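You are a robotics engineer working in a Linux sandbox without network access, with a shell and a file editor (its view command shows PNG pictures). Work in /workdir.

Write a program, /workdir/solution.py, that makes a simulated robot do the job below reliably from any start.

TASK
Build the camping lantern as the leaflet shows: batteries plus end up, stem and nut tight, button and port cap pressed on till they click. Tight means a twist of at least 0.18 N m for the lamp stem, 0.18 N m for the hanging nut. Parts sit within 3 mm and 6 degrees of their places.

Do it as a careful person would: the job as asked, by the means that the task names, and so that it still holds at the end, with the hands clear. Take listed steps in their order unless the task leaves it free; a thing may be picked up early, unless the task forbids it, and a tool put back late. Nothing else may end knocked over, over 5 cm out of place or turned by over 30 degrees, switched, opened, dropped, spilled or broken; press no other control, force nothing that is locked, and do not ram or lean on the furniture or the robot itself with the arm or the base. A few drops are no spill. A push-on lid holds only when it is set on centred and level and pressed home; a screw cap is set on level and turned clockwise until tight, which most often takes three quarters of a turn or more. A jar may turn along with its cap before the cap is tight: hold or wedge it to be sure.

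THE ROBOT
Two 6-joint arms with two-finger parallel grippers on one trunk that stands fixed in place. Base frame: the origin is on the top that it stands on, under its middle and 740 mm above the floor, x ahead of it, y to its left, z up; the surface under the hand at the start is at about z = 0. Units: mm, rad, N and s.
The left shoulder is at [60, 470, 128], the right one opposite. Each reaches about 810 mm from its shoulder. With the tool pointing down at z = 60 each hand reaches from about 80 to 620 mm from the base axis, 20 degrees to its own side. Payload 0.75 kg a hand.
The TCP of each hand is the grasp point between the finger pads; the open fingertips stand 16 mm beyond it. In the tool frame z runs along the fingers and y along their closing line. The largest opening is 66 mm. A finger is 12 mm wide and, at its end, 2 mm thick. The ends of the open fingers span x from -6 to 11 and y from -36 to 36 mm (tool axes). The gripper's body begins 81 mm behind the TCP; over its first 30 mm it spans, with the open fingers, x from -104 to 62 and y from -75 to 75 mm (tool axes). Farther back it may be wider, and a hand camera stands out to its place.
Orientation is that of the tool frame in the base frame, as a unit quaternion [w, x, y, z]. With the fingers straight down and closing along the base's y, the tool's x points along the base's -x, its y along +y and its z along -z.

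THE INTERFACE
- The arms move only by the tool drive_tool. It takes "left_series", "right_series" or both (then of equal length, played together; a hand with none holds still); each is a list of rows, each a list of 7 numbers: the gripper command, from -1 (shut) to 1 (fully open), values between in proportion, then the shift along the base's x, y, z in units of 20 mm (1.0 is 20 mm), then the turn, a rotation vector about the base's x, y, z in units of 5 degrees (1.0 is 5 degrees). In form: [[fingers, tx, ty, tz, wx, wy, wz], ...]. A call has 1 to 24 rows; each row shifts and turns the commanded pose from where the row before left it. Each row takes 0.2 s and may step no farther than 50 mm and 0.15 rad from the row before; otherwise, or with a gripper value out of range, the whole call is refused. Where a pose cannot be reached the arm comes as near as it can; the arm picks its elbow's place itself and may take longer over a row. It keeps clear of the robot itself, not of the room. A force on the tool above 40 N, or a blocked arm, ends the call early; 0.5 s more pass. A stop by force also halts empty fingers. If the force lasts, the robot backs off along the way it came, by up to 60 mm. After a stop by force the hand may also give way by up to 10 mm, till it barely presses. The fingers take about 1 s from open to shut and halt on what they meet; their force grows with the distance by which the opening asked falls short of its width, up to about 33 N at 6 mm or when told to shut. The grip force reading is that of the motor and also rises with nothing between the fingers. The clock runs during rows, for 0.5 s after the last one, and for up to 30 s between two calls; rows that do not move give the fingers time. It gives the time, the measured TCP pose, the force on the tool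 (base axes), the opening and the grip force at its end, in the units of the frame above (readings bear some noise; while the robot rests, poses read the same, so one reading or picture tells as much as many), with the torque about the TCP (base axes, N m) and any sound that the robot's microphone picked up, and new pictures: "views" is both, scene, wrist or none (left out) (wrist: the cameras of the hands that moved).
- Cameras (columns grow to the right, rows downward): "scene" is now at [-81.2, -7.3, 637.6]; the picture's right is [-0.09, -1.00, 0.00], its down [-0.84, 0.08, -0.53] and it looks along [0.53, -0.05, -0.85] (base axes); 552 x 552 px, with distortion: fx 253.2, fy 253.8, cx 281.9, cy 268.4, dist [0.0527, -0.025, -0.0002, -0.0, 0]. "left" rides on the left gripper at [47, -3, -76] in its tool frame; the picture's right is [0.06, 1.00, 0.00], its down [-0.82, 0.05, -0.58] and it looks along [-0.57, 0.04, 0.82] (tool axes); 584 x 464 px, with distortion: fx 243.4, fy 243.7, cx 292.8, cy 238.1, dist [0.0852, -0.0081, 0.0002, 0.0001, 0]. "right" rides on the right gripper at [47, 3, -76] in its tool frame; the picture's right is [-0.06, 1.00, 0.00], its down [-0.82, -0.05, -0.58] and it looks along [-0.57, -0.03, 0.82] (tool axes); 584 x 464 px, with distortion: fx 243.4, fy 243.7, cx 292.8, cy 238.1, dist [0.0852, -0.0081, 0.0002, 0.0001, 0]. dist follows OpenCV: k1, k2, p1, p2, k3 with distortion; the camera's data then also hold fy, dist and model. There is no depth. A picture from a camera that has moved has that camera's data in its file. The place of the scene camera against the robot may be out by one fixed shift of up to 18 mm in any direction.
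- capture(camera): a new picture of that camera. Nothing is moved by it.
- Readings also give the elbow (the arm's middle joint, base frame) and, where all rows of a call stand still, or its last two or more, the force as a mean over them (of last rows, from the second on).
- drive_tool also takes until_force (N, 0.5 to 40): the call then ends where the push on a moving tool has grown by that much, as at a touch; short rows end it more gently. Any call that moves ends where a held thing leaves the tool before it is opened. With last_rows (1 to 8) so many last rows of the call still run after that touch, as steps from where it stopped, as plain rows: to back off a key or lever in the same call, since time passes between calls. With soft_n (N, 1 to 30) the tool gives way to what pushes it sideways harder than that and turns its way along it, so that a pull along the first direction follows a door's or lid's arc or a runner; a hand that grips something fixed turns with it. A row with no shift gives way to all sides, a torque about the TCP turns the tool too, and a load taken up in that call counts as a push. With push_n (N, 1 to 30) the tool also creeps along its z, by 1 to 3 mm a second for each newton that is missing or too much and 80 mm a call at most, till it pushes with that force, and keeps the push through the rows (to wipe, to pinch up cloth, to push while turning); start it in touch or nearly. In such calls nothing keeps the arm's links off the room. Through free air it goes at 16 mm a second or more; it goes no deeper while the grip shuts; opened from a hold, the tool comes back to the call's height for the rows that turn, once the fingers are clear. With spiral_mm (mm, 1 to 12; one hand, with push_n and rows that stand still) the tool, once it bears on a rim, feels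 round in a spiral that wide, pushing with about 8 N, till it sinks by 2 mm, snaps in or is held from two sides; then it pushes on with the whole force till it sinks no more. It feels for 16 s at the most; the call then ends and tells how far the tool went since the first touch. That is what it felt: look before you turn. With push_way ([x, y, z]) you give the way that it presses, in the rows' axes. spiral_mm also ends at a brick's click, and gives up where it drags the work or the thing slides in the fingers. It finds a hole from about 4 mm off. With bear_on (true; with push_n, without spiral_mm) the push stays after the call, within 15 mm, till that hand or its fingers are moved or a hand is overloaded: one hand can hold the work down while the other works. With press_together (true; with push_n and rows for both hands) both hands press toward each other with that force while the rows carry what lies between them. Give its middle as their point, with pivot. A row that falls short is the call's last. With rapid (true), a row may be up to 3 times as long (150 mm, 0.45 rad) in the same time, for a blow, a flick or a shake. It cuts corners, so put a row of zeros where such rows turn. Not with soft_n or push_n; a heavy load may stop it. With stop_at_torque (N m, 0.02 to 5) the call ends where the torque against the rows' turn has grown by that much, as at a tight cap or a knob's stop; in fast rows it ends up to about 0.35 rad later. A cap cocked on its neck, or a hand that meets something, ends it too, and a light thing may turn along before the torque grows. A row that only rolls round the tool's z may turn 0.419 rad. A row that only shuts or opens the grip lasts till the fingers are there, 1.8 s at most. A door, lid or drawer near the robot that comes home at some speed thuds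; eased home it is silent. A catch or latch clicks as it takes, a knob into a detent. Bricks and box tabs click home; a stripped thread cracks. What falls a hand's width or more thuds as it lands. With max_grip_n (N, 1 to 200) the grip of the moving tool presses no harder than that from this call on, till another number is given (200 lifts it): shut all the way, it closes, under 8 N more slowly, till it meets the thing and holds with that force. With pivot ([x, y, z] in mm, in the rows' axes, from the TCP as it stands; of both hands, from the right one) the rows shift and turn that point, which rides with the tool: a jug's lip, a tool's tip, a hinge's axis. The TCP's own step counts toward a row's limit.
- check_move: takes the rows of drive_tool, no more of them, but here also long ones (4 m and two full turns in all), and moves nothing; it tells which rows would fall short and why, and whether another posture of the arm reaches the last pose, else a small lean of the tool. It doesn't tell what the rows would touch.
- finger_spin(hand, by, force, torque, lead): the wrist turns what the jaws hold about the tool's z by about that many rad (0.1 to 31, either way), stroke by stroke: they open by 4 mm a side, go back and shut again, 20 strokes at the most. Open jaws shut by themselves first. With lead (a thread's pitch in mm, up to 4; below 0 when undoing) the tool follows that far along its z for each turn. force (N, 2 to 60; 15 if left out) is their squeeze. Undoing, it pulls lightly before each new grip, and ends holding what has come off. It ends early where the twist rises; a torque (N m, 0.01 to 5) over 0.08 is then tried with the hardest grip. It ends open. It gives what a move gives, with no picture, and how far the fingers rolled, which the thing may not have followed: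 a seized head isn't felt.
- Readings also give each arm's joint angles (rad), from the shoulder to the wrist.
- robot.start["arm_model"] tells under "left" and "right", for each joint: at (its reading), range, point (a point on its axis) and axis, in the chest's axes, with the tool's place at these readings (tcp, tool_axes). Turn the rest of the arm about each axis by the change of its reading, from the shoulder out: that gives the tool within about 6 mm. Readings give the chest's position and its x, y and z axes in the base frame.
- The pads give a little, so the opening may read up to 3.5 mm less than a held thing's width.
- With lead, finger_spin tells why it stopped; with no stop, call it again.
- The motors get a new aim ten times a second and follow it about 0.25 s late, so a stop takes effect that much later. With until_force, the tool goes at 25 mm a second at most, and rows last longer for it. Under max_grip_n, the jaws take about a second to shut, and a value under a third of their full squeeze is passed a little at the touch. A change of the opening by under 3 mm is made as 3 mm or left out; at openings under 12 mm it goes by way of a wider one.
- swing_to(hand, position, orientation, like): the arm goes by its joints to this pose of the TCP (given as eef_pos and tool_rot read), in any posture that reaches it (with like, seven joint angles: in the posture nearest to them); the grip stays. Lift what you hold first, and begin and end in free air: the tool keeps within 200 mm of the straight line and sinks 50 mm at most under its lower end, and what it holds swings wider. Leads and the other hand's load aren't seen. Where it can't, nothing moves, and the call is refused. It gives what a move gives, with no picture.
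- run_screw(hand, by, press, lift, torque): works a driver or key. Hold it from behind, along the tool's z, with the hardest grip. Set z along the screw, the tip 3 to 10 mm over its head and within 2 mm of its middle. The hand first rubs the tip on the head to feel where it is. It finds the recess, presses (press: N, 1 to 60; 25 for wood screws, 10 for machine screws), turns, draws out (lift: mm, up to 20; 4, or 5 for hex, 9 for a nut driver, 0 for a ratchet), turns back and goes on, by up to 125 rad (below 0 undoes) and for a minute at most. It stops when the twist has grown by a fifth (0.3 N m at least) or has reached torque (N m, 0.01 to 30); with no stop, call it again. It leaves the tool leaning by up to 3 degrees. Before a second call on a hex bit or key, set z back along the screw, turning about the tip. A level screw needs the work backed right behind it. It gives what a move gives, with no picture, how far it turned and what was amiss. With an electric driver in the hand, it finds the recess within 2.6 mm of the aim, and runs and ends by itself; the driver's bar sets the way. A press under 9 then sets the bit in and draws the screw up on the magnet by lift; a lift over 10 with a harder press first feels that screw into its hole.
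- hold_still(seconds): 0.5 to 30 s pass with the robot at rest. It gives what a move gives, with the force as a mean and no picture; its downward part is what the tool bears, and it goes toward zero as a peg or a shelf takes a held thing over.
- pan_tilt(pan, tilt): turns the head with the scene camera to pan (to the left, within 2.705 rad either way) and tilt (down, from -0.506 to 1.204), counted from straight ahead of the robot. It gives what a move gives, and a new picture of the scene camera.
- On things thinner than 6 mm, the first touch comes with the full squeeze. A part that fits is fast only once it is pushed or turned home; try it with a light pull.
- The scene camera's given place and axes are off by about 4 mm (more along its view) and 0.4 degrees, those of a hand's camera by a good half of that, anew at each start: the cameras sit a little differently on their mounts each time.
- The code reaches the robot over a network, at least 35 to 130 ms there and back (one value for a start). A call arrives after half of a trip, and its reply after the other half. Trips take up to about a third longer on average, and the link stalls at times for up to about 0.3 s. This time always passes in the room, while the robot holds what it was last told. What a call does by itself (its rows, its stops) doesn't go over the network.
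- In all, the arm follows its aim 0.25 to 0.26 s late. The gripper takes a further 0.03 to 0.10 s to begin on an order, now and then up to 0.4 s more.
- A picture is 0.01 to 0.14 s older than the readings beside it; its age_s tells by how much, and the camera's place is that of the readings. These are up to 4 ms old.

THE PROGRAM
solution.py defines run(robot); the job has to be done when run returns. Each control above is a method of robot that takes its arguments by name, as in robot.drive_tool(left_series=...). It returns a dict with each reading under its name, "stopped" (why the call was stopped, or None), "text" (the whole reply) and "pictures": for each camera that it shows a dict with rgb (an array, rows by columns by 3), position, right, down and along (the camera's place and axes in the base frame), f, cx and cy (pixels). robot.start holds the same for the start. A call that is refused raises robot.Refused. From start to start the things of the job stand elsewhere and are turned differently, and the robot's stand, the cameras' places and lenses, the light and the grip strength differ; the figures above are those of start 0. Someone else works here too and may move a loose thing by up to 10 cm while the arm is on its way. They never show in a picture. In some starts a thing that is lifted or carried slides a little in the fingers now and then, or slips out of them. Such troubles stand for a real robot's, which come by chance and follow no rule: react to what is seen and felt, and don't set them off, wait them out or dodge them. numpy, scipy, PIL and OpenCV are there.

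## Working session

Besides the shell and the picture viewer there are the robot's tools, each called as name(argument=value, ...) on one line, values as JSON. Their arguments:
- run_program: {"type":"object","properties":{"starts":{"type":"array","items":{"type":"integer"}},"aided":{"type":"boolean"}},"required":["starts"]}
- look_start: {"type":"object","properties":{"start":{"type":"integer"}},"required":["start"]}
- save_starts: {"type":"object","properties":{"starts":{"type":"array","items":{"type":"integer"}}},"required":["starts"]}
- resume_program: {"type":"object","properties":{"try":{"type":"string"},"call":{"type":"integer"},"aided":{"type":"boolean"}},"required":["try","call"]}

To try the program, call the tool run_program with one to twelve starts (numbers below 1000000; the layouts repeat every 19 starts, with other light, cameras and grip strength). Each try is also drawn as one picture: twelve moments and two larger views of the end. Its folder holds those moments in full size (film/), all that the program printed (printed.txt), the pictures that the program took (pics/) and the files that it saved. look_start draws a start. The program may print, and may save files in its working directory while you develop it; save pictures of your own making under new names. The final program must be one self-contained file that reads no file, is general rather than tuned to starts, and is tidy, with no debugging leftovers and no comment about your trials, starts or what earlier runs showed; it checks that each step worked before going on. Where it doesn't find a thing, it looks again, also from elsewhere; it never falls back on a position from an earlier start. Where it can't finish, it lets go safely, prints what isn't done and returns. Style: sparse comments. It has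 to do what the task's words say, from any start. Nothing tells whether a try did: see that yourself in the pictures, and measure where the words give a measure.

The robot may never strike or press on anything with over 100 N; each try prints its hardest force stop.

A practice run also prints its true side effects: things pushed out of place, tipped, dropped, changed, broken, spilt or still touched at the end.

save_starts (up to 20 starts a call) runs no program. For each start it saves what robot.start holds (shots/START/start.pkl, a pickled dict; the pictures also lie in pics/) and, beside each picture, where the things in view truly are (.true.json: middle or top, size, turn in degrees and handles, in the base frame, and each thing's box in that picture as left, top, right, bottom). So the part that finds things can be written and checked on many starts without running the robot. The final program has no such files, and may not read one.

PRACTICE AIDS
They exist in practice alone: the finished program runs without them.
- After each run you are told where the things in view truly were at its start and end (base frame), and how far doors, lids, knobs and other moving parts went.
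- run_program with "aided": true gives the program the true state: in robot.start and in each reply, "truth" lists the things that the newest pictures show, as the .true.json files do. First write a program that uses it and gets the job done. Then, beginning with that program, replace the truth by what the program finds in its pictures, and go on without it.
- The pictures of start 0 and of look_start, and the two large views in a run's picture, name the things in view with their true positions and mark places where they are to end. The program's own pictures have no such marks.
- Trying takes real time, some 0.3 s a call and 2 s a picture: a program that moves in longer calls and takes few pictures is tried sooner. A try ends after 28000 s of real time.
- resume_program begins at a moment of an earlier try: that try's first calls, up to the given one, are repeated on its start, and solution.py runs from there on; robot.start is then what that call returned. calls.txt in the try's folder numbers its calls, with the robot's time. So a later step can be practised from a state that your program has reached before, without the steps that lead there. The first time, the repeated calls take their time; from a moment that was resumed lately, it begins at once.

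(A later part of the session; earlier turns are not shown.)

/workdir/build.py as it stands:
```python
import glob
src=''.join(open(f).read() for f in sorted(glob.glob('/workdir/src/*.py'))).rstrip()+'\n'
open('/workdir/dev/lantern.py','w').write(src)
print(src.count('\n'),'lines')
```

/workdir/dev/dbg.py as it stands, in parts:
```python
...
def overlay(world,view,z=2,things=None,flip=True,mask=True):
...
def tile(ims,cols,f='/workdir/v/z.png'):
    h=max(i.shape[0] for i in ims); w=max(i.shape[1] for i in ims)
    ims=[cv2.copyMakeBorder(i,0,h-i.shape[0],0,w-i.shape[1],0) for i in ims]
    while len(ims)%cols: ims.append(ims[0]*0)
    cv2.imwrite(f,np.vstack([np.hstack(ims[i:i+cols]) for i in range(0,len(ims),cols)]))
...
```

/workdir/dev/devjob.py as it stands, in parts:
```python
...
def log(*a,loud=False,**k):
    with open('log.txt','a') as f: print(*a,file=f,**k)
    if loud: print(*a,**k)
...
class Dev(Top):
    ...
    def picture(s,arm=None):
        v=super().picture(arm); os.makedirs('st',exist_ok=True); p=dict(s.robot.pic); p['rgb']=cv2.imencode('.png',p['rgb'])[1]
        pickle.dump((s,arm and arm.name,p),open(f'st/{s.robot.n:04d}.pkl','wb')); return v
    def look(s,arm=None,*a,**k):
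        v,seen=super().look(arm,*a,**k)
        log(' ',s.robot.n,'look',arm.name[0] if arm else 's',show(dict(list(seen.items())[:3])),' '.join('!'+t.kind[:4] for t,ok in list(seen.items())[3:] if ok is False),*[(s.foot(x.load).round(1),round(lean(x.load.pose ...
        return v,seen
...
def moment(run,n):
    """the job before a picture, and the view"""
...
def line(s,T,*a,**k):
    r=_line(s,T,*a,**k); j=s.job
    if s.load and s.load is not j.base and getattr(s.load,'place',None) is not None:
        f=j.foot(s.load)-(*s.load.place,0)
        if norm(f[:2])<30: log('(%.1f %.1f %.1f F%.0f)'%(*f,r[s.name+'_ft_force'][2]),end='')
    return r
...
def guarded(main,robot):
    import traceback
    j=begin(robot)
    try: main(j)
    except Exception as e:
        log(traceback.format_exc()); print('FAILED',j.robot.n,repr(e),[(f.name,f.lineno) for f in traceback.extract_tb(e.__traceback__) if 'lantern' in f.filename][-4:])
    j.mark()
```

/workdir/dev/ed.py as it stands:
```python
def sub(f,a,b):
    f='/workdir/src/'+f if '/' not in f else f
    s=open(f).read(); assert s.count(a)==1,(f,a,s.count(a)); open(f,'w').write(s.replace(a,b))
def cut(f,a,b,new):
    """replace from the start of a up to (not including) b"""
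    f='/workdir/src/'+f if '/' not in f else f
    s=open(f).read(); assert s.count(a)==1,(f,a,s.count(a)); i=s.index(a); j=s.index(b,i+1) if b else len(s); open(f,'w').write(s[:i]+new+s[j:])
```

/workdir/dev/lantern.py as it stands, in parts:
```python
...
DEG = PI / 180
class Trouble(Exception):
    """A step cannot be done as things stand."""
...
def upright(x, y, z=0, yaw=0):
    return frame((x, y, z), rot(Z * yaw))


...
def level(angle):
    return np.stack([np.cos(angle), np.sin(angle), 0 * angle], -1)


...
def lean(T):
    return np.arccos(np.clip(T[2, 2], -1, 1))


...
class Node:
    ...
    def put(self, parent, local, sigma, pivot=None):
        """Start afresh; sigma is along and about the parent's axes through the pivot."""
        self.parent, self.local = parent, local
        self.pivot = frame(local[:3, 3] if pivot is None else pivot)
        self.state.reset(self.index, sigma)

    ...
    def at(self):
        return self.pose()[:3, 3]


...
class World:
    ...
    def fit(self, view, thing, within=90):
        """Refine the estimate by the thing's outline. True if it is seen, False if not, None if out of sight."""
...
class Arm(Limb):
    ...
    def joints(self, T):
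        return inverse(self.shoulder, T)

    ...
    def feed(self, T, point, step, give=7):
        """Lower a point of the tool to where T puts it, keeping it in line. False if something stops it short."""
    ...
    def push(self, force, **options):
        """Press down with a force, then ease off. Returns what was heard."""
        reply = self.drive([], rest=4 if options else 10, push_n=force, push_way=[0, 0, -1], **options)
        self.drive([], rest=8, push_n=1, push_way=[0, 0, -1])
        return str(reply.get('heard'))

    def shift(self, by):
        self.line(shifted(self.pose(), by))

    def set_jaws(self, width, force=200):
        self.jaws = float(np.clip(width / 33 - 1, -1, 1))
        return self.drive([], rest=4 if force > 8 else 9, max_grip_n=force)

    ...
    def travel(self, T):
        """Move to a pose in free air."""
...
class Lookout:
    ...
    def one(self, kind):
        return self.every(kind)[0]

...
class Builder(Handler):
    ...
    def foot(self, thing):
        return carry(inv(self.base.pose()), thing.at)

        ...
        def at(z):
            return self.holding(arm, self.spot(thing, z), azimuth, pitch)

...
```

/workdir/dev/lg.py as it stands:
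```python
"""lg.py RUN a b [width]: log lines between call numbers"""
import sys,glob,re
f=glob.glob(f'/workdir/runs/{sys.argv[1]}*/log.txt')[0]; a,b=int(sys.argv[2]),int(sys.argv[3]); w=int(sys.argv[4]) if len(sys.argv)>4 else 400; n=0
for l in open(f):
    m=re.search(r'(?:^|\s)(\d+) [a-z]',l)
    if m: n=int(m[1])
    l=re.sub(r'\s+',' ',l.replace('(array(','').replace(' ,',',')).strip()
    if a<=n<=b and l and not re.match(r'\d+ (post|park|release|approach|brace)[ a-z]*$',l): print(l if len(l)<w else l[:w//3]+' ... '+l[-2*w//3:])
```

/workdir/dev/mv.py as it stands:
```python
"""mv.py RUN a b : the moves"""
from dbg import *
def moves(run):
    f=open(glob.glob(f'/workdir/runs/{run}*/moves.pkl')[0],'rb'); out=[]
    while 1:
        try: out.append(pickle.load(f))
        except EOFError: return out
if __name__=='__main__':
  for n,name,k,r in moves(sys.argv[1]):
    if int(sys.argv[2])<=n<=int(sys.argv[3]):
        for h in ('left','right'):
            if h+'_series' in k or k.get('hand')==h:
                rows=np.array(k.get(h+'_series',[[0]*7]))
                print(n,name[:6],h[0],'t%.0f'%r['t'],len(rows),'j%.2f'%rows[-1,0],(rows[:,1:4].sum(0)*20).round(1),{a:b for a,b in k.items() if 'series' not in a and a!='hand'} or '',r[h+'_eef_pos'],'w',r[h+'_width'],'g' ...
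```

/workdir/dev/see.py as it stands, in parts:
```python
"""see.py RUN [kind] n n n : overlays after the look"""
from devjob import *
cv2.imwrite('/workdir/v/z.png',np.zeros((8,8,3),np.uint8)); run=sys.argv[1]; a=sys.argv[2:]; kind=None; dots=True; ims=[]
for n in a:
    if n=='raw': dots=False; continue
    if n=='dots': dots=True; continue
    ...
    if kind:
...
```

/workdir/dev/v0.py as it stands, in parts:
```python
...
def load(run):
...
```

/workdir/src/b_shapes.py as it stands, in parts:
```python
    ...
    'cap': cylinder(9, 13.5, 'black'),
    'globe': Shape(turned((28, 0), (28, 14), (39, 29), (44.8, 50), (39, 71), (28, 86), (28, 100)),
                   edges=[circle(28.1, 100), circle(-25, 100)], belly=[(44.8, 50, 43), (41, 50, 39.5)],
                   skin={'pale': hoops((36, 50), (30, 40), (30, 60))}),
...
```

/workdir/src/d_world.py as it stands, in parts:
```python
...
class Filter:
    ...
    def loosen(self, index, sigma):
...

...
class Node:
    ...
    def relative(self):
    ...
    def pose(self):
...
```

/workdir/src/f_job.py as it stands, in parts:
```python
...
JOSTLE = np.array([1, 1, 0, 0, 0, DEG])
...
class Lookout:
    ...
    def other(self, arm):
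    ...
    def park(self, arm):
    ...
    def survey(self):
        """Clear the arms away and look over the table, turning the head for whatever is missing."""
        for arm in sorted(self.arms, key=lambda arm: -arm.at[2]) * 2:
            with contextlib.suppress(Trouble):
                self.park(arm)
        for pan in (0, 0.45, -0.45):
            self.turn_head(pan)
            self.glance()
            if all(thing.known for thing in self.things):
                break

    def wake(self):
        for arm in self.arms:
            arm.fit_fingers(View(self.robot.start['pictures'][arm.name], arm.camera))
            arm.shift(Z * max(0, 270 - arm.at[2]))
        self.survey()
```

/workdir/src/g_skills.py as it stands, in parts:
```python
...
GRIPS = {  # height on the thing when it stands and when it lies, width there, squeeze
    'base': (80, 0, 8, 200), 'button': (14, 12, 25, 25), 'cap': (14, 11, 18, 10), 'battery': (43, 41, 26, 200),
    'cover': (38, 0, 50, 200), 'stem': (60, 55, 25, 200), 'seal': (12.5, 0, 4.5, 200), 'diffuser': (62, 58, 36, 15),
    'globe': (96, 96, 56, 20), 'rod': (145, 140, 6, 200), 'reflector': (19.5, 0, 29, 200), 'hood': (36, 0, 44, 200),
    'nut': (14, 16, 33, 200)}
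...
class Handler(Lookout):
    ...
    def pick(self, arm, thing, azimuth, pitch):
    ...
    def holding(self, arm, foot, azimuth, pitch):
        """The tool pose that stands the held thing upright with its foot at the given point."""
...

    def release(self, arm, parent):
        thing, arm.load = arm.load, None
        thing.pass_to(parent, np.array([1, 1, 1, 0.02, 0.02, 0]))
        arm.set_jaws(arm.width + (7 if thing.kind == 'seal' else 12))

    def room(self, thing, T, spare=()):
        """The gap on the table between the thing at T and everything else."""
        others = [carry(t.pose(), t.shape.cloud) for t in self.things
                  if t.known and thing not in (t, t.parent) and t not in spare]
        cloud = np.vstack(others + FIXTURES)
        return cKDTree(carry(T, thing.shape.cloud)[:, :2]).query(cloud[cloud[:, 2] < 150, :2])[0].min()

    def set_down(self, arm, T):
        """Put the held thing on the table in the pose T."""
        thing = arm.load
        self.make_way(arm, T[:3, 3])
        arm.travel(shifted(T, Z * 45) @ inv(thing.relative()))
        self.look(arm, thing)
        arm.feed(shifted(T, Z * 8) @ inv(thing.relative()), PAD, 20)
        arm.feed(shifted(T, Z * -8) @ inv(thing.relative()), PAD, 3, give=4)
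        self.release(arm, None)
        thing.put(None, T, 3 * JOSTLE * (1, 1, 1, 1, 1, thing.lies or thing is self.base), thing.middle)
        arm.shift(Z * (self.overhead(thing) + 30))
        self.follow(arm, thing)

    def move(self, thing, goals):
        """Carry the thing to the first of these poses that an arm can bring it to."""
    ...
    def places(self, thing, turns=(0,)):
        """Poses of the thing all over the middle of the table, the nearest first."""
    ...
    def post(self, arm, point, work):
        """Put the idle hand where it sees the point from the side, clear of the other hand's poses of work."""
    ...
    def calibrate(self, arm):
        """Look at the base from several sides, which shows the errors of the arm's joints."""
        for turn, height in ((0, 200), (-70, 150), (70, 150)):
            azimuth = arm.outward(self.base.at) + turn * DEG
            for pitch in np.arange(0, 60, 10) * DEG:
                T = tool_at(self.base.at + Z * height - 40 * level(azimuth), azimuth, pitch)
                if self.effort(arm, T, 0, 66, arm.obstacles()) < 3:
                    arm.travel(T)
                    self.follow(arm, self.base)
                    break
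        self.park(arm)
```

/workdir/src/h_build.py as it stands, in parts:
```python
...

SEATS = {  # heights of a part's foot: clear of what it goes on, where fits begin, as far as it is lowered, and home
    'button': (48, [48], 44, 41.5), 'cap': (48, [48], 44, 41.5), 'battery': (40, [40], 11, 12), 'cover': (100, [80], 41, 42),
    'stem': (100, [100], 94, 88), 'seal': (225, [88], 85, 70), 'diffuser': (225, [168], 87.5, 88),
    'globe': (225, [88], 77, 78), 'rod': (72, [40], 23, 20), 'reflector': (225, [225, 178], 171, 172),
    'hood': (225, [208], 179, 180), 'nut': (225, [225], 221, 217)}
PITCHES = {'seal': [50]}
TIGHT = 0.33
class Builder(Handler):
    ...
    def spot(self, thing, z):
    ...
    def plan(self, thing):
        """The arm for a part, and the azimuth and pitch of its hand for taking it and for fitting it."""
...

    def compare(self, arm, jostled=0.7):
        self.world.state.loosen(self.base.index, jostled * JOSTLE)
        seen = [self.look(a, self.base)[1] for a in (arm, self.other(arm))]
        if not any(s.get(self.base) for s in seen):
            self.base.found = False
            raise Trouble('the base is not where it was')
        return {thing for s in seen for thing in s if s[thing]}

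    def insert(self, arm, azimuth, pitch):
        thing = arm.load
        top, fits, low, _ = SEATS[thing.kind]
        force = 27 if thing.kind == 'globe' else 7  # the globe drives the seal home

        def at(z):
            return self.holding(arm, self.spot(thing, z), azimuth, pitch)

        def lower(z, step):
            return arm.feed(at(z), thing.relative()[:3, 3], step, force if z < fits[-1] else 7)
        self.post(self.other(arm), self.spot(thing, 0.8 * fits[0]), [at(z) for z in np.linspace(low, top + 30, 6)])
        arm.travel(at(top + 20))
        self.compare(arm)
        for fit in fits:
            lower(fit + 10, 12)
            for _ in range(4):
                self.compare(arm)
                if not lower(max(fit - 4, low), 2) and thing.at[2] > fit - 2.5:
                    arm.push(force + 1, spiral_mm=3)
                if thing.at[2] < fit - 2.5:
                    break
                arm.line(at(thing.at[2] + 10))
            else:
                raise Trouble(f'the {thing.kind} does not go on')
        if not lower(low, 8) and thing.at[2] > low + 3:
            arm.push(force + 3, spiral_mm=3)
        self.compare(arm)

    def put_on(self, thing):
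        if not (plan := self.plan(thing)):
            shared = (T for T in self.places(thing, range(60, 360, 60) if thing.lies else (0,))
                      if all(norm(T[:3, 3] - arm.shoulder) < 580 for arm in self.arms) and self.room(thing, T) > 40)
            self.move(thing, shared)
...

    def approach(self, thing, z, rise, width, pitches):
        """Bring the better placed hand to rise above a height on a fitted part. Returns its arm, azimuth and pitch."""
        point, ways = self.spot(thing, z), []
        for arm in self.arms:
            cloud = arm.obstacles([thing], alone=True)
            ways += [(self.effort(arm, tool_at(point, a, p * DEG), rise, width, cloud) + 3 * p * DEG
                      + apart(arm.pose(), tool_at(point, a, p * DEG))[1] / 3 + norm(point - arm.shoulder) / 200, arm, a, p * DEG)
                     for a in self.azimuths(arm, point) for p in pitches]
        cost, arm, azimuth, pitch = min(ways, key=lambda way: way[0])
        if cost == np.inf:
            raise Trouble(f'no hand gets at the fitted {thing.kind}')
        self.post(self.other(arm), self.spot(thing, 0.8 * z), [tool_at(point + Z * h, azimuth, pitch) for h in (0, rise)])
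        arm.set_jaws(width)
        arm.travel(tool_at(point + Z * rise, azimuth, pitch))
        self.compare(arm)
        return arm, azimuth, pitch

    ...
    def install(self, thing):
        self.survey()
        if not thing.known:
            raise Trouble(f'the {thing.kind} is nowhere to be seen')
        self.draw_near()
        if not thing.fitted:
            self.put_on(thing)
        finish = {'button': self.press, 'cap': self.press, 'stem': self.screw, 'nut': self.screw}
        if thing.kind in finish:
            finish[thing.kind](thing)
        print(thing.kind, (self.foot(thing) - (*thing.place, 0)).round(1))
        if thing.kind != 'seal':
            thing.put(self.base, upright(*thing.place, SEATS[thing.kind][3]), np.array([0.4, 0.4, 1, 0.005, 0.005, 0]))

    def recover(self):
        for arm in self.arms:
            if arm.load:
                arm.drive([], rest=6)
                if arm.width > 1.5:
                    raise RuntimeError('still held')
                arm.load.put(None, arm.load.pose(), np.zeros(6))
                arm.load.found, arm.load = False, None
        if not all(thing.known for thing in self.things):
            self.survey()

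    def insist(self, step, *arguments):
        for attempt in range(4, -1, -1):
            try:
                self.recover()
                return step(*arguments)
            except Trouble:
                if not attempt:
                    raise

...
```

View /workdir/v/z.png

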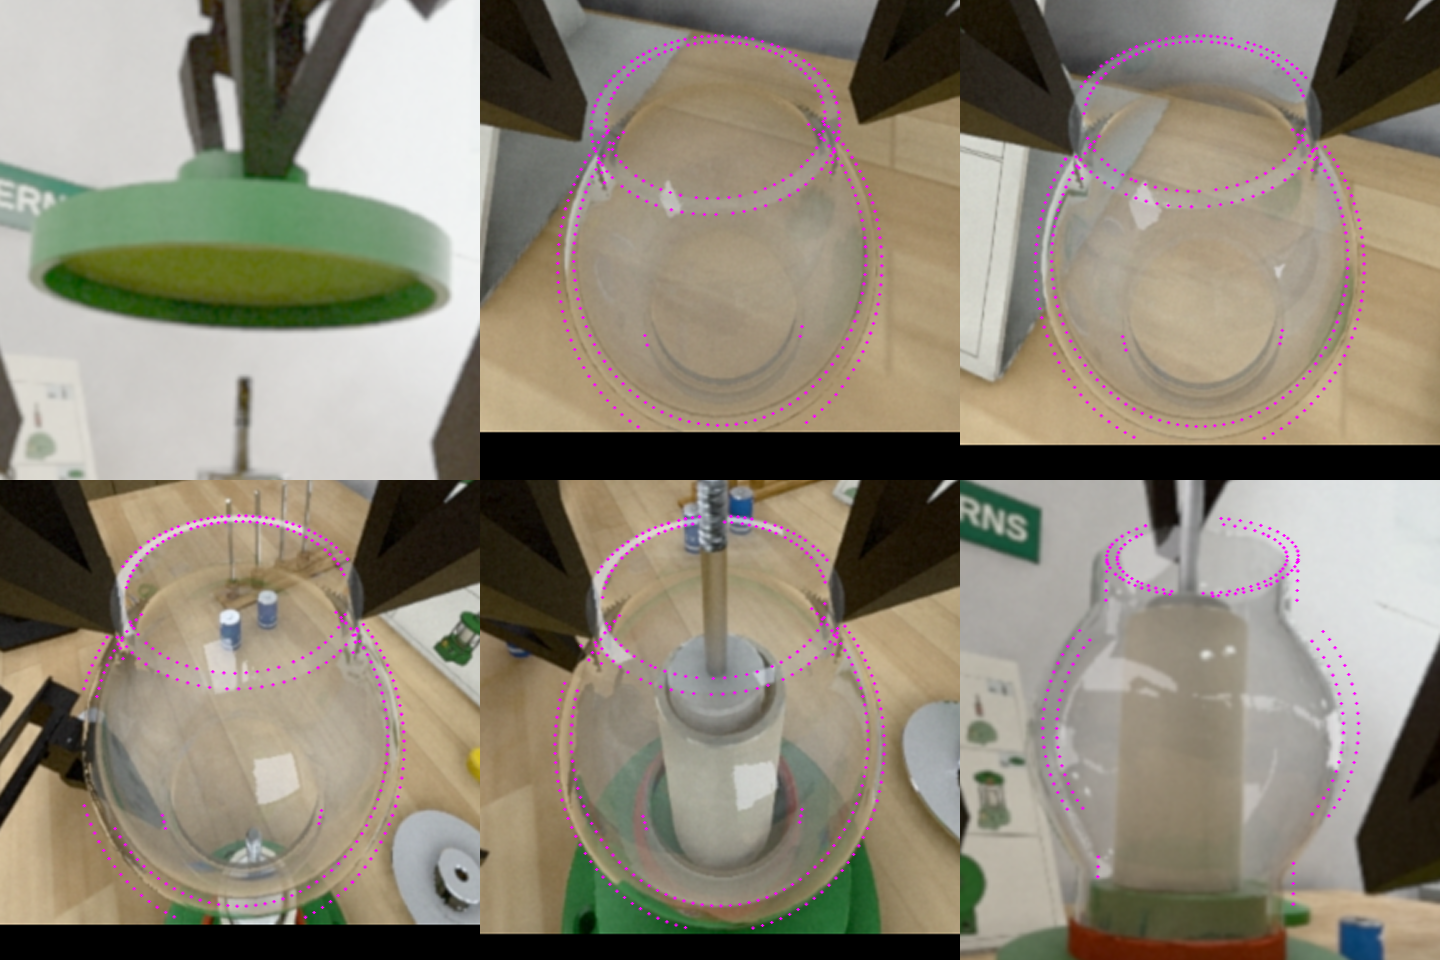

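```bash
cd /workdir/dev && python - <<'EOF'
from ed import *
sub('b_shapes.py',"belly=[(44.8, 50, 43), (41, 50, 39.5)]","belly=[(43.7, 50, 41), (40.6, 50, 39)]")
sub('b_shapes.py',"(39, 29), (44.8, 50), (39, 71)","(39, 29), (44.5, 50), (39, 71)")
EOF
cd ..; python build.py; cd dev; python - <<'EOF'
from devjob import *
ims=[]
for n in (379,411,412,415):
    j,arm=moment('033',n); g=j.one('globe'); b0=j.base.at.round(1); a0=arm.at.round(1); f0=j.foot(g).round(1)
    v=j.picture(arm); j.world.fit(v,j.base); f1=j.foot(g).round(1)
    v,seen=j.look(arm); print(n,arm.name,seen.get(g),b0,j.base.at.round(1),a0,arm.at.round(1),f0,f1,j.foot(g).round(1))
    ims.append(overlay(j.world,v,1,flip=True,mask=False))
tile(ims,2)
EOF
python mv.py 033 404 414 | cut -c1-150
```

```text
1546 lines
379 right True [208.9  -5.8  -0. ] [209.   -5.6  -0. ] [210.   -5.7 203. ] [209.3  -6.5 203.7] [ 0.3  1.7 97.3] [ 0.4  0.3 97.6] [ 1.   1.5 97.8]
411 right True [208.9  -5.7  -0. ] [209.2  -5.7  -0. ] [209.4  -8.7 183.7] [209.8  -8.6 183.6] [ 5.  -5.9 77.4] [ 5.1 -5.6 77.4] [ 3.  -2.2 79.6]
412 left False [209.2  -5.8  -0. ] [209.1  -5.7  -0. ] [143.2  40.4 111.2] [143.4  40.5 111.2] [ 5.8 -4.2 80.4] [ 5.9 -4.2 80.4] [ 5.9 -4.2 80.4]
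415 right True [209.1  -5.7  -0. ] [209.   -6.1  -0. ] [209.4  -8.  213.2] [209.3  -8.2 213.5] [ 5.9 -4.2 80.4] [ 5.9 -4.2 80.4] [ 6.9 -3.9 82.2]
404 drive_ r t770 4 j-1.00 [-0.3 -0.4 -1.7]  [206.7, -2.4, 187.1] w 56.6 g 17.6 F [-2.9, -4.1, 16.2]  
405 drive_ r t772 4 j-1.00 [ 0.3 -0.5 -1.6]  [206.8, -2.4, 187.1] w 56.6 g 17.5 F [-1.3, 4.4, 17.6]  
406 drive_ r t773 4 j-1.00 [ 0.3 -0.5 -1.6]  [206.7, -3.0, 186.9] w 56.6 g 17.7 F [1.3, 5.3, 20.8]  
407 drive_ r t775 4 j-1.00 [ 0.3 -0.1 -1.5]  [207.4, -4.5, 186.2] w 56.6 g 17.9 F [-3.8, -7.9, 14.2]  
408 drive_ r t776 4 j-1.00 [-1.9  1.4 -1.5]  [207.5, -4.5, 186.1] w 56.6 g 17.6 F [-2.8, -8.9, 16.4]  
409 drive_ r t778 4 j-1.00 [-0.1  0.8 -1.5]  [207.9, -4.5, 185.9] w 56.6 g 17.1 F [-2.9, -11.3, 18.0]  
410 drive_ r t778 1 j-1.00 [ 0.   0.  26.2]  [207.7, -5.4, 185.7] w 56.6 g 17.6 F [-2.9, -9.2, -2.5]  
413 drive_ r t780 4 j1.00 [0. 0. 0.] {'max_grip_n': 200} [207.4, -6.3, 184.6] w 66.1 g 0.2 F [-2.7, -9.1, -2.2]  
414 drive_ r t782 5 j1.00 [-0.5 -0.8 41.3]  [207.1, -5.0, 215.4] w 66.1 g 0.0 F [-0.8, 1.3, -5.1]  
```

View /workdir/v/z.png

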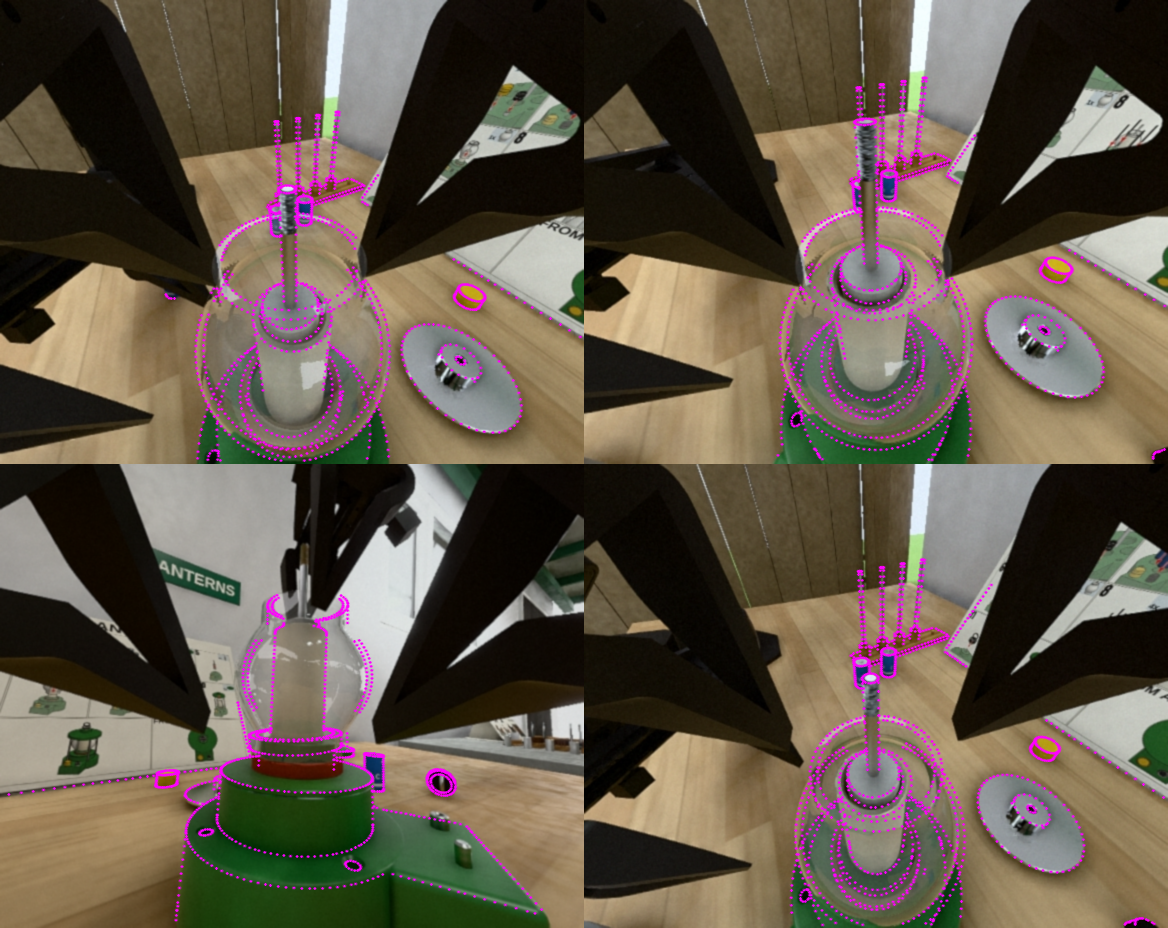

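```bash
cd /workdir/dev && python - <<'EOF'
from ed import *
cut('h_build.py',"SEATS = {","PITCHES =",'''SEATS = {  # heights of a part's foot: clear of what it goes on, where fits begin, as far as it is lowered, and home
    'button': (48, [48], 44, 41.5), 'cap': (48, [48], 44, 41.5), 'battery': (40, [40], 11, 12), 'cover': (100, [80], 41, 42),
    'stem': (100, [100], 94, 88), 'seal': (225, [], 85, 86), 'diffuser': (225, [168], 87.5, 88),
    'globe': (225, [88], 82, 78), 'rod': (72, [40], 22, 20), 'reflector': (225, [225, 178], 171, 171.5),
    'hood': (225, [214, 180], 168, 170), 'nut': (225, [225], 221, 211)}
''')
cut('h_build.py',"    def compare(self","    def approach",'''    def compare(self, arm, jostled=0.7):
        """Look at the lantern with both hands' cameras. Returns the things that are seen."""
        self.world.state.loosen(self.base.index, jostled * JOSTLE)
        seen = {t for a in (arm, self.other(arm)) for t, there in self.look(a, self.base)[1].items() if there}
        if not any(self.base in (t, t.parent) for t in seen):
            self.base.found = False
            raise Trouble('the base is not where it was')
        return seen

    def insert(self, arm, azimuth, pitch):
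        thing = arm.load
        top, fits, low, _ = SEATS[thing.kind]
        force = 27 if thing.kind == 'globe' else 7  # the globe drives the seal home

        def at(z):
            return self.holding(arm, self.spot(thing, z), azimuth, pitch)

        def lower(z, step, give=7):
            return arm.feed(at(z), thing.relative()[:3, 3], step, give)
        first = max(fits + [low + 3])
        self.post(self.other(arm), self.spot(thing, 0.8 * first), [at(z) for z in np.linspace(low, top + 30, 6)])
        arm.travel(at(top + 20))
        self.compare(arm)
        for fit in fits or [first]:
            lower(fit + 11, 12)
            for _ in range(4):
                self.compare(arm)
                if lower(max(fit - 4, low), 2, force) or thing.at[2] < fit - 2.5 or not fits:
                    break
                arm.push(force + 1, spiral_mm=3)
                if thing.at[2] < fit - 2.5:
                    break
                arm.line(at(thing.at[2] + 10))
            else:
                raise Trouble(f'the {thing.kind} does not go on')
        if fits and not lower(low, 8, force) and thing.at[2] > low + 3:
            arm.push(force + 3, spiral_mm=3)
        if thing.kind == 'globe':
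            arm.push(force)

    def put_on(self, thing):
        if not any(arm.load is thing for arm in self.arms):
            self.way = self.plan(thing)
            if not self.way:
                self.move(thing, (T for T in self.places(thing, range(60, 360, 60) if thing.lies else (0,))
                                  if all(norm(T[:3, 3] - arm.shoulder) < 580 for arm in self.arms) and self.room(thing, T) > 40))
                raise Trouble(f'the {thing.kind} was hard to get at')
            self.pick(self.way[0], thing, *self.way[1])
        arm, _, give = self.way
        self.insert(arm, *give)
        z = thing.at[2]
        self.release(arm)
        thing.put(self.base, upright(*thing.place, z), np.array([0.7, 0.7, 2, 0.02, 0.02, 0]))
        thing.fitted = True
        if thing.kind == 'globe':
            self.one('seal').put(self.base, upright(0, 0, z - 8), np.array([0.3, 0.3, 2, 0.01, 0.01, 0]))
        arm.shift(Z * 30)
        seen = self.compare(arm, 2)
        print(thing.kind, round(z, 1), thing in seen, (self.foot(thing) - (*thing.place, 0)).round(1), round(lean(thing.pose()) / DEG, 1))
        arm.shift(Z * 15 - 45 * level(give[0]) * (thing.kind == 'seal'))

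''')
sub('h_build.py',"""        print(thing.kind, (self.foot(thing) - (*thing.place, 0)).round(1))
        if thing.kind != 'seal':
            thing.put(self.base, upright(*thing.place, SEATS[thing.kind][3]), np.array([0.4, 0.4, 1, 0.005, 0.005, 0]))
""","""            print(thing.kind, (self.foot(thing) - (*thing.place, 0)).round(1))
""")
cut('h_build.py',"    def recover(self","    def insist",'''    def recover(self):
        """Open a hand that has lost its load, and mark the load as missing."""
        for arm in self.arms:
            if arm.load and not arm.held_width:
                arm.load.found = False
                self.release(arm)
                arm.shift(Z * 40)

''')
cut('g_skills.py',"    def release(self","    def room",'''    def release(self, arm):
        thing, arm.load = arm.load, None
        thing.put(None, thing.pose(), np.zeros(6))
        arm.set_jaws(GRIPS[thing.kind][2] + (6 if thing.kind == 'seal' else 11))

''')
sub('g_skills.py',"self.release(arm, None)","self.release(arm)")
sub('g_skills.py',"""shows the errors of the arm's joints.\"\"\"
""","""shows the errors of the arm's joints.\"\"\"
        self.survey()
""")
sub('g_skills.py',"""                    break
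        self.park(arm)
""","""                    break
""")
sub('f_job.py',"""270 - arm.at[2]))
        self.survey()
""","""270 - arm.at[2]))
""")
sub('/workdir/dev/devjob.py',"log(traceback.format_exc()); ","")
EOF
cd ..; python build.py
```

```text
1548 lines
```

run_program(starts=[20])

```text
start 20: the program ran to its end; ended at 1808 s after 914 calls; force stops 0; side effects: none; picture: runs/034_start20/film.png
truly, at the start (base frame, mm): lantern base middle [188.0, -11.0, 50.0], turned -43.0 degrees; large battery middle [328.0, -215.0, 25.0], turned -156.0 degrees; guard rod middle [320.0, 348.0, 88.0], turned -80.0 degrees; large battery middle [122.0, 197.0, 25.0], turned 13.0 degrees; guard rod middle [362.0, 356.0, 88.0], turned -80.0 degrees; large battery middle [290.0, 272.0, 25.0], turned -177.0 degrees; guard rod middle [405.0, 364.0, 88.0], turned -80.0 degrees; large battery middle [348.0, 287.0, 25.0], turned -30.0 degrees; guard rod middle [447.0, 372.0, 88.0], turned -80.0 degrees; battery cover middle [393.0, 185.0, 23.0], turned -19.0 degrees; diffuser tube middle [106.0, 257.0, 37.0], turned 58.0 degrees; globe seal middle [443.0, -160.0, 4.0], turned 2.0 degrees; lantern globe middle [572.0, -185.0, 50.0], turned -9.0 degrees; reflector disc middle [372.0, -8.0, 12.0], turned -151.0 degrees; lantern hood middle [597.0, -352.0, 20.0], turned 158.0 degrees; lamp stem middle [502.0, 382.0, 76.0], turned -80.0 degrees
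truly, at the end (base frame, mm): lantern base middle [198.0, 0.0, 50.0], turned -56.0 degrees; large battery middle [328.0, -215.0, 25.0], turned -156.0 degrees; guard rod middle [207.0, -39.0, 100.0], turned -140.0 degrees; large battery middle [122.0, 197.0, 25.0], turned 13.0 degrees; guard rod middle [163.0, 25.0, 100.0], turned 100.0 degrees; large battery middle [290.0, 272.0, 25.0], turned -177.0 degrees; large battery middle [348.0, 287.0, 25.0], turned -30.0 degrees; battery cover middle [215.0, 10.0, 65.0], turned -66.0 degrees; diffuser tube middle [214.0, 12.0, 125.0], turned 62.0 degrees; globe seal middle [215.0, 10.0, 74.0], turned 16.0 degrees; lantern globe middle [215.0, 11.0, 128.0], turned 32.0 degrees; lantern hood middle [215.0, 11.0, 192.0], turned -12.0 degrees; hanging nut middle [215.0, 11.0, 234.0], turned 167.0 degrees; port cap middle [384.0, -98.0, 8.0], turned 172.0 degrees; leaflet middle [605.0, 114.0, 133.0], turned -84.0 degrees
cover 41.8 True [-0.6  0.5 41.8] 0.2
  110 drive_tool the left tool went since the first touch: [0.8, 0.4, -0.4]
stem 92.4 True [-0.5  0.3 92.4] 0.3
  210 drive_tool stopped: stopped in row 17 (left hand): the torque grew by the amount asked; th
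stem [-0.1  0.  88.6]
seal 85.4 True [-0.3  0.1 85.6] 1.0
diffuser 89.6 True [-1.5  0.5 88.3] 0.9
globe 78.6 False [ 0.   0.  78.6] 0.0
rod 19.4 True [ 0.6 -0.3 25.7] 2.1
rod 20.3 True [ 0.1 -0.2 20. ] 1.8
rod 22.1 True [-0.1 -0.1 21.4] 0.5
rod 22.1 True [ 0.2  0.1 20.3] 2.3
  617 drive_tool the left tool went since the first touch: [0.0, 0.9, -1.3]
  623 drive_tool stopped: stopped in row 4 (left hand): the arm was blocked; the commanded pose 
623 install reflector TROUBLE the left arm stopped in row 4 (left hand): the arm was blocked; the commanded pose is now the measured one
reflector 170.8 True [ -0.    0.5 171.5] 1.1
  720 drive_tool stopped: stopped in row 4 (right hand): it sank and bears again, or is held fro the right tool went since the first touch: [-1.3, 1.4, -6.1]
  724 drive_tool the right tool went since the first touch: [-0.1, 0.1, -3.5]
hood 172.0 True [  0.1  -0.4 171.5] 0.2
  767 drive_tool stopped: stopped in row 4 (right hand): it sank and bears again, or is held fro the right tool went since the first touch: [-0.1, -2.6, -6.7]
nut 218.1 True [  0.5  -0.3 217.8] 0.7
  883 drive_tool stopped: stopped in row 3 (left hand): the torque grew by the amount asked; the
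  904 drive_tool stopped: stopped in row 15 (left hand): the torque grew by the amount asked; th
nut [ -0.1   0.  211.3]
MARK 914
```

```bash
cd /workdir/dev && python lg.py 034 596 624 700; python mv.py 034 612 624 | cut -c1-190; python lg.py 034 700 770 600; python lg.py 034 780 914 400 | grep '\['; python see.py 034 reflector:1.5 607 608 nut:2.2 738 749 757 773 913 914
```

```text
598 look l refl:0.81,0
607 look l refl:0.91,5 leaf:0.96,0 base:0.79,5 [118.4, 114.9, 55.5]), 0.4, True, 28.8)
607 pick l reflector -57 0 w28.8
611 look l base:0.79,0 leaf:0.93,2 cove:0.48,1 !seal [ 56.7, 118.7, 226. ]), 0.5, True, 28.8)
612 look r stem:0.86,3 !rod !rod [ 58.1, 118.1, 225.9]), 0.4, True, 28.8)
613 look l base:0.82,0 leaf:0.93,0 cove:0.45,1 !seal [ 57.6, 118.1, 225.9]), 0.4, True, 28.8)
614 look r stem:0.78,2 !rod !rod [ 58., 117.9, 225.7]), 0.4, True, 28.8)
617 drive_tool the left tool went since the first touch: [0.0, 0.9, -1.3]
619 look l base:0.95,1 leaf:0.93,2 [ 10.1, 46.1, 178.6]), 0.8, True, 28.8)
620 look r !refl [ 9.9, 45.9, 178.2]), 0.7, False, 28.8)
623 drive_tool stopped: stopped in row 4 (left hand): the arm was blocked; the commanded pose
623 install reflector TROUBLE the left arm stopped in row 4 (left hand): the arm was blocked; the commanded pose is now the measured one
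623 install reflector
623 survey
615 drive_ l t1142 4 j-1.00 [-83.5 -11.7   8.9]  [254.0, 27.0, 264.6] w 28.8 g 33.0 F [9.3, -22.3, 9.4]  
616 drive_ l t1143 1 j-1.00 [ 0.   0.  14.2]  [251.9, 31.6, 281.1] w 28.8 g 32.8 F [-5.5, 10.8, -7.2]  
617 drive_ l t1164 4 j-1.00 [0. 0. 0.] {'push_n': 8, 'push_way': [0, 0, -1], 'spiral_mm': 3} [252.3, 31.8, 206.3] w 28.8 g 33.2 F [-2.9, 5.6, 5.0]  
618 drive_ l t1166 8 j-1.00 [0. 0. 0.] {'push_n': 1, 'push_way': [0, 0, -1]} [252.7, 30.7, 206.4] w 28.8 g 33.2 F [-5.5, 15.5, -4.6]  
621 drive_ l t1168 4 j-1.00 [-27.  -13.6  -1.9]  [252.8, 28.3, 206.7] w 28.8 g 33.1 F [11.2, -4.9, 13.6]  
622 drive_ l t1170 4 j-1.00 [-28.7 -11.5  -2.5]  [250.8, 26.5, 208.5] w 28.8 g 33.0 F [11.1, 15.9, 7.2]  
623 drive_ l t1171 4 j-1.00 [-26.7 -10.   -2.5]  [254.7, 24.7, 212.6] w 28.6 g 32.6 F [4.0, -8.5, 4.1] stopped in row 4 (left hand): the arm was blocked; the comma 
624 drive_ r t1177 24 j1.00 [ 162.8 -327.9  -30.4]  [281.7, -375.9, 194.9] w 66.1 g 0.0 F [-3.6, -3.2, -4.3]  
(-0.7 -0.3 224.8 F9)(-1.1 0.4 221.2 F9)(0.0 0.2 220.5 F9)(1.6 0.0 218.2 F7)(0.5 0.4 216.0 F7)(0.6 0.2 214.2 F4)(-1.0 -0.6 211.7 F7)(-0.5 -0.5 211.2 F7)(0.1 -0.9 209.6 F-1)(1.5 0.4 199.6 F3)(-0.2 0.4 189.6 F7) 707 look r hood:0.80,0 [ -0.7, -0.4, 190.4]), 0.8, True, 42.3)
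708 look l hood:0.87,2 cove:0.89,0 !rod !rod !rod !refl [ -0.3, 0.5, 189.8]), 0.9, True, 42.3)
(0.1 -0.5 188.0 F6)(-0.5 -0.0 186.0 F6)(-0.1 -0.3 184.9 F6)(-0.2 -0.2 182.8 F5)(-0.1 -0.4 181.1 F5)(-0.1 -0.1 179.8 F5)(-0.0 -0.1 179.6 F7)(0.0 -0.1 179.4 F6)(-0.4 0.2 179.3 F8)(0.5 0.8 179.0 F9) 720 drive_tool stopped: stopped in row 4 (right hand): it sank and bears again, or is held fro the right tool went since the first touch: [-1.3, 1.4, -6.1]
(1.1 3.2 175.0 F8) 724 drive_tool the right tool went since the first touch: [-0.1, 0.1, -3.5]
728 look r hood:0.79,0
729 look l hood:0.87,1 cove:0.72,1 !rod !rod !seal
730 install hood [ 0.1 -0.4 171.5] tilt 0.2
730 install nut
730 survey
735 look s leaf:0.75,0 base:0.54,1 hood:0.79,1 !seal
735 survey
735 pick r nut 121 -38
738 look r nut:0.79,1
740 look r nut:0.64,0
743 look r nut:0.64,1
749 look r nut:0.74,1 [ 305.9, -115.1, 76. ]), 91.1, True, 31.9)
749 pick r nut 121 -38 w31.9
754 look r hood:0.73,3 [ 2.1, -0.1, 243.8]), 0.5, True, 31.9)
755 look l !hood:0.29,26 !rod !rod !nut [ 2., -0., 243.8]), 0.5, False, 31.9)
(-0.1 2.1 235.6 F4) 757 look r hood:0.73,1 [ -0.3, 2.3, 235.3]), 0.4, True, 31.9)
758 look l !hood:0.88,60 !rod !nut [ -0.4, 2.3, 235.3]), 0.4, False, 31.9)
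(0.1 1.0 231.7 F4)(-1.0 -0.1 229.6 F4)(-0.5 -0.1 227.5 F4)(-0.3 -0.1 225.0 F1)(-0.8 0.8 225.0 F6)(-1.3 1.2 225.1 F6)(-1.3 1.2 225.0 F10) 767 drive_tool stopped: stopped in row 4 (right hand): it sank and bears again, or is held fro the right tool went since the first touch: [-0.1, -2.6, -6.7]
[-39.7 0.05 z239.0][74.8 0.00 z237.9][149.1 0.04 z237.5] 802 look l hood:0.82,1 !nut
[-39.4 0.08 z239.6][75.2 0.06 z239.2][149.6 0.03 z238.7] 814 look l hood:0.82,0 !nut
[-40.0 -0.01 z238.0][74.3 0.03 z237.4][154.7 0.04 z236.9] 829 look l hood:0.83,1 !nut
[-40.2 -0.01 z239.3][74.3 0.01 z238.6][154.4 0.03 z238.3] 840 look l hood:0.87,1 !nut
[-40.2 0.05 z239.3][74.8 0.09 z238.9][149.1 0.02 z238.1] 852 look l hood:0.77,0 !nut
[-40.3 0.02 z237.9][74.2 0.04 z237.2][154.5 0.05 z236.3] 863 look l hood:0.81,1 !nut
[-40.2 0.02 z240.2][74.3 0.04 z239.6][154.4 0.09 z238.9] 878 look l hood:0.88,8 !nut
[-140.2 -0.18S z240.2][-140.4 -0.05 z240.2][-140.2 0.16 z240.2][-139.6 0.19 z240.2][-138.6 0.18 z240.2][-137.9 0.18 z240.2][-136.9 0. ... 0.19 z240.2][-130.9 0.12 z240.2][-130.2 0.14 z240.2][-129.2 0.18 z240.2][-128.4 0.14 z240.2][-127.5 0.17 z240.2][-126.6 0.22 z240.2][-125.7 0.21 z240.2][-125.3 0.19 z240.2] 904 drive_tool stopped: stopped in row 15 (left hand): the torque grew by the amount asked; th
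[-43.9 -0.25S z239.0][-44.0 -0.03 z239.0][-44.0 0.06 z239.0][-43.8 0.18 z239.0][-43.5 0.26 z239.0][-43.0 0.33 z239.0] 913 look l base:0.96,0 hood:0.79,3
914 install nut [ -0.1 0. 211.3] tilt 0.0
```

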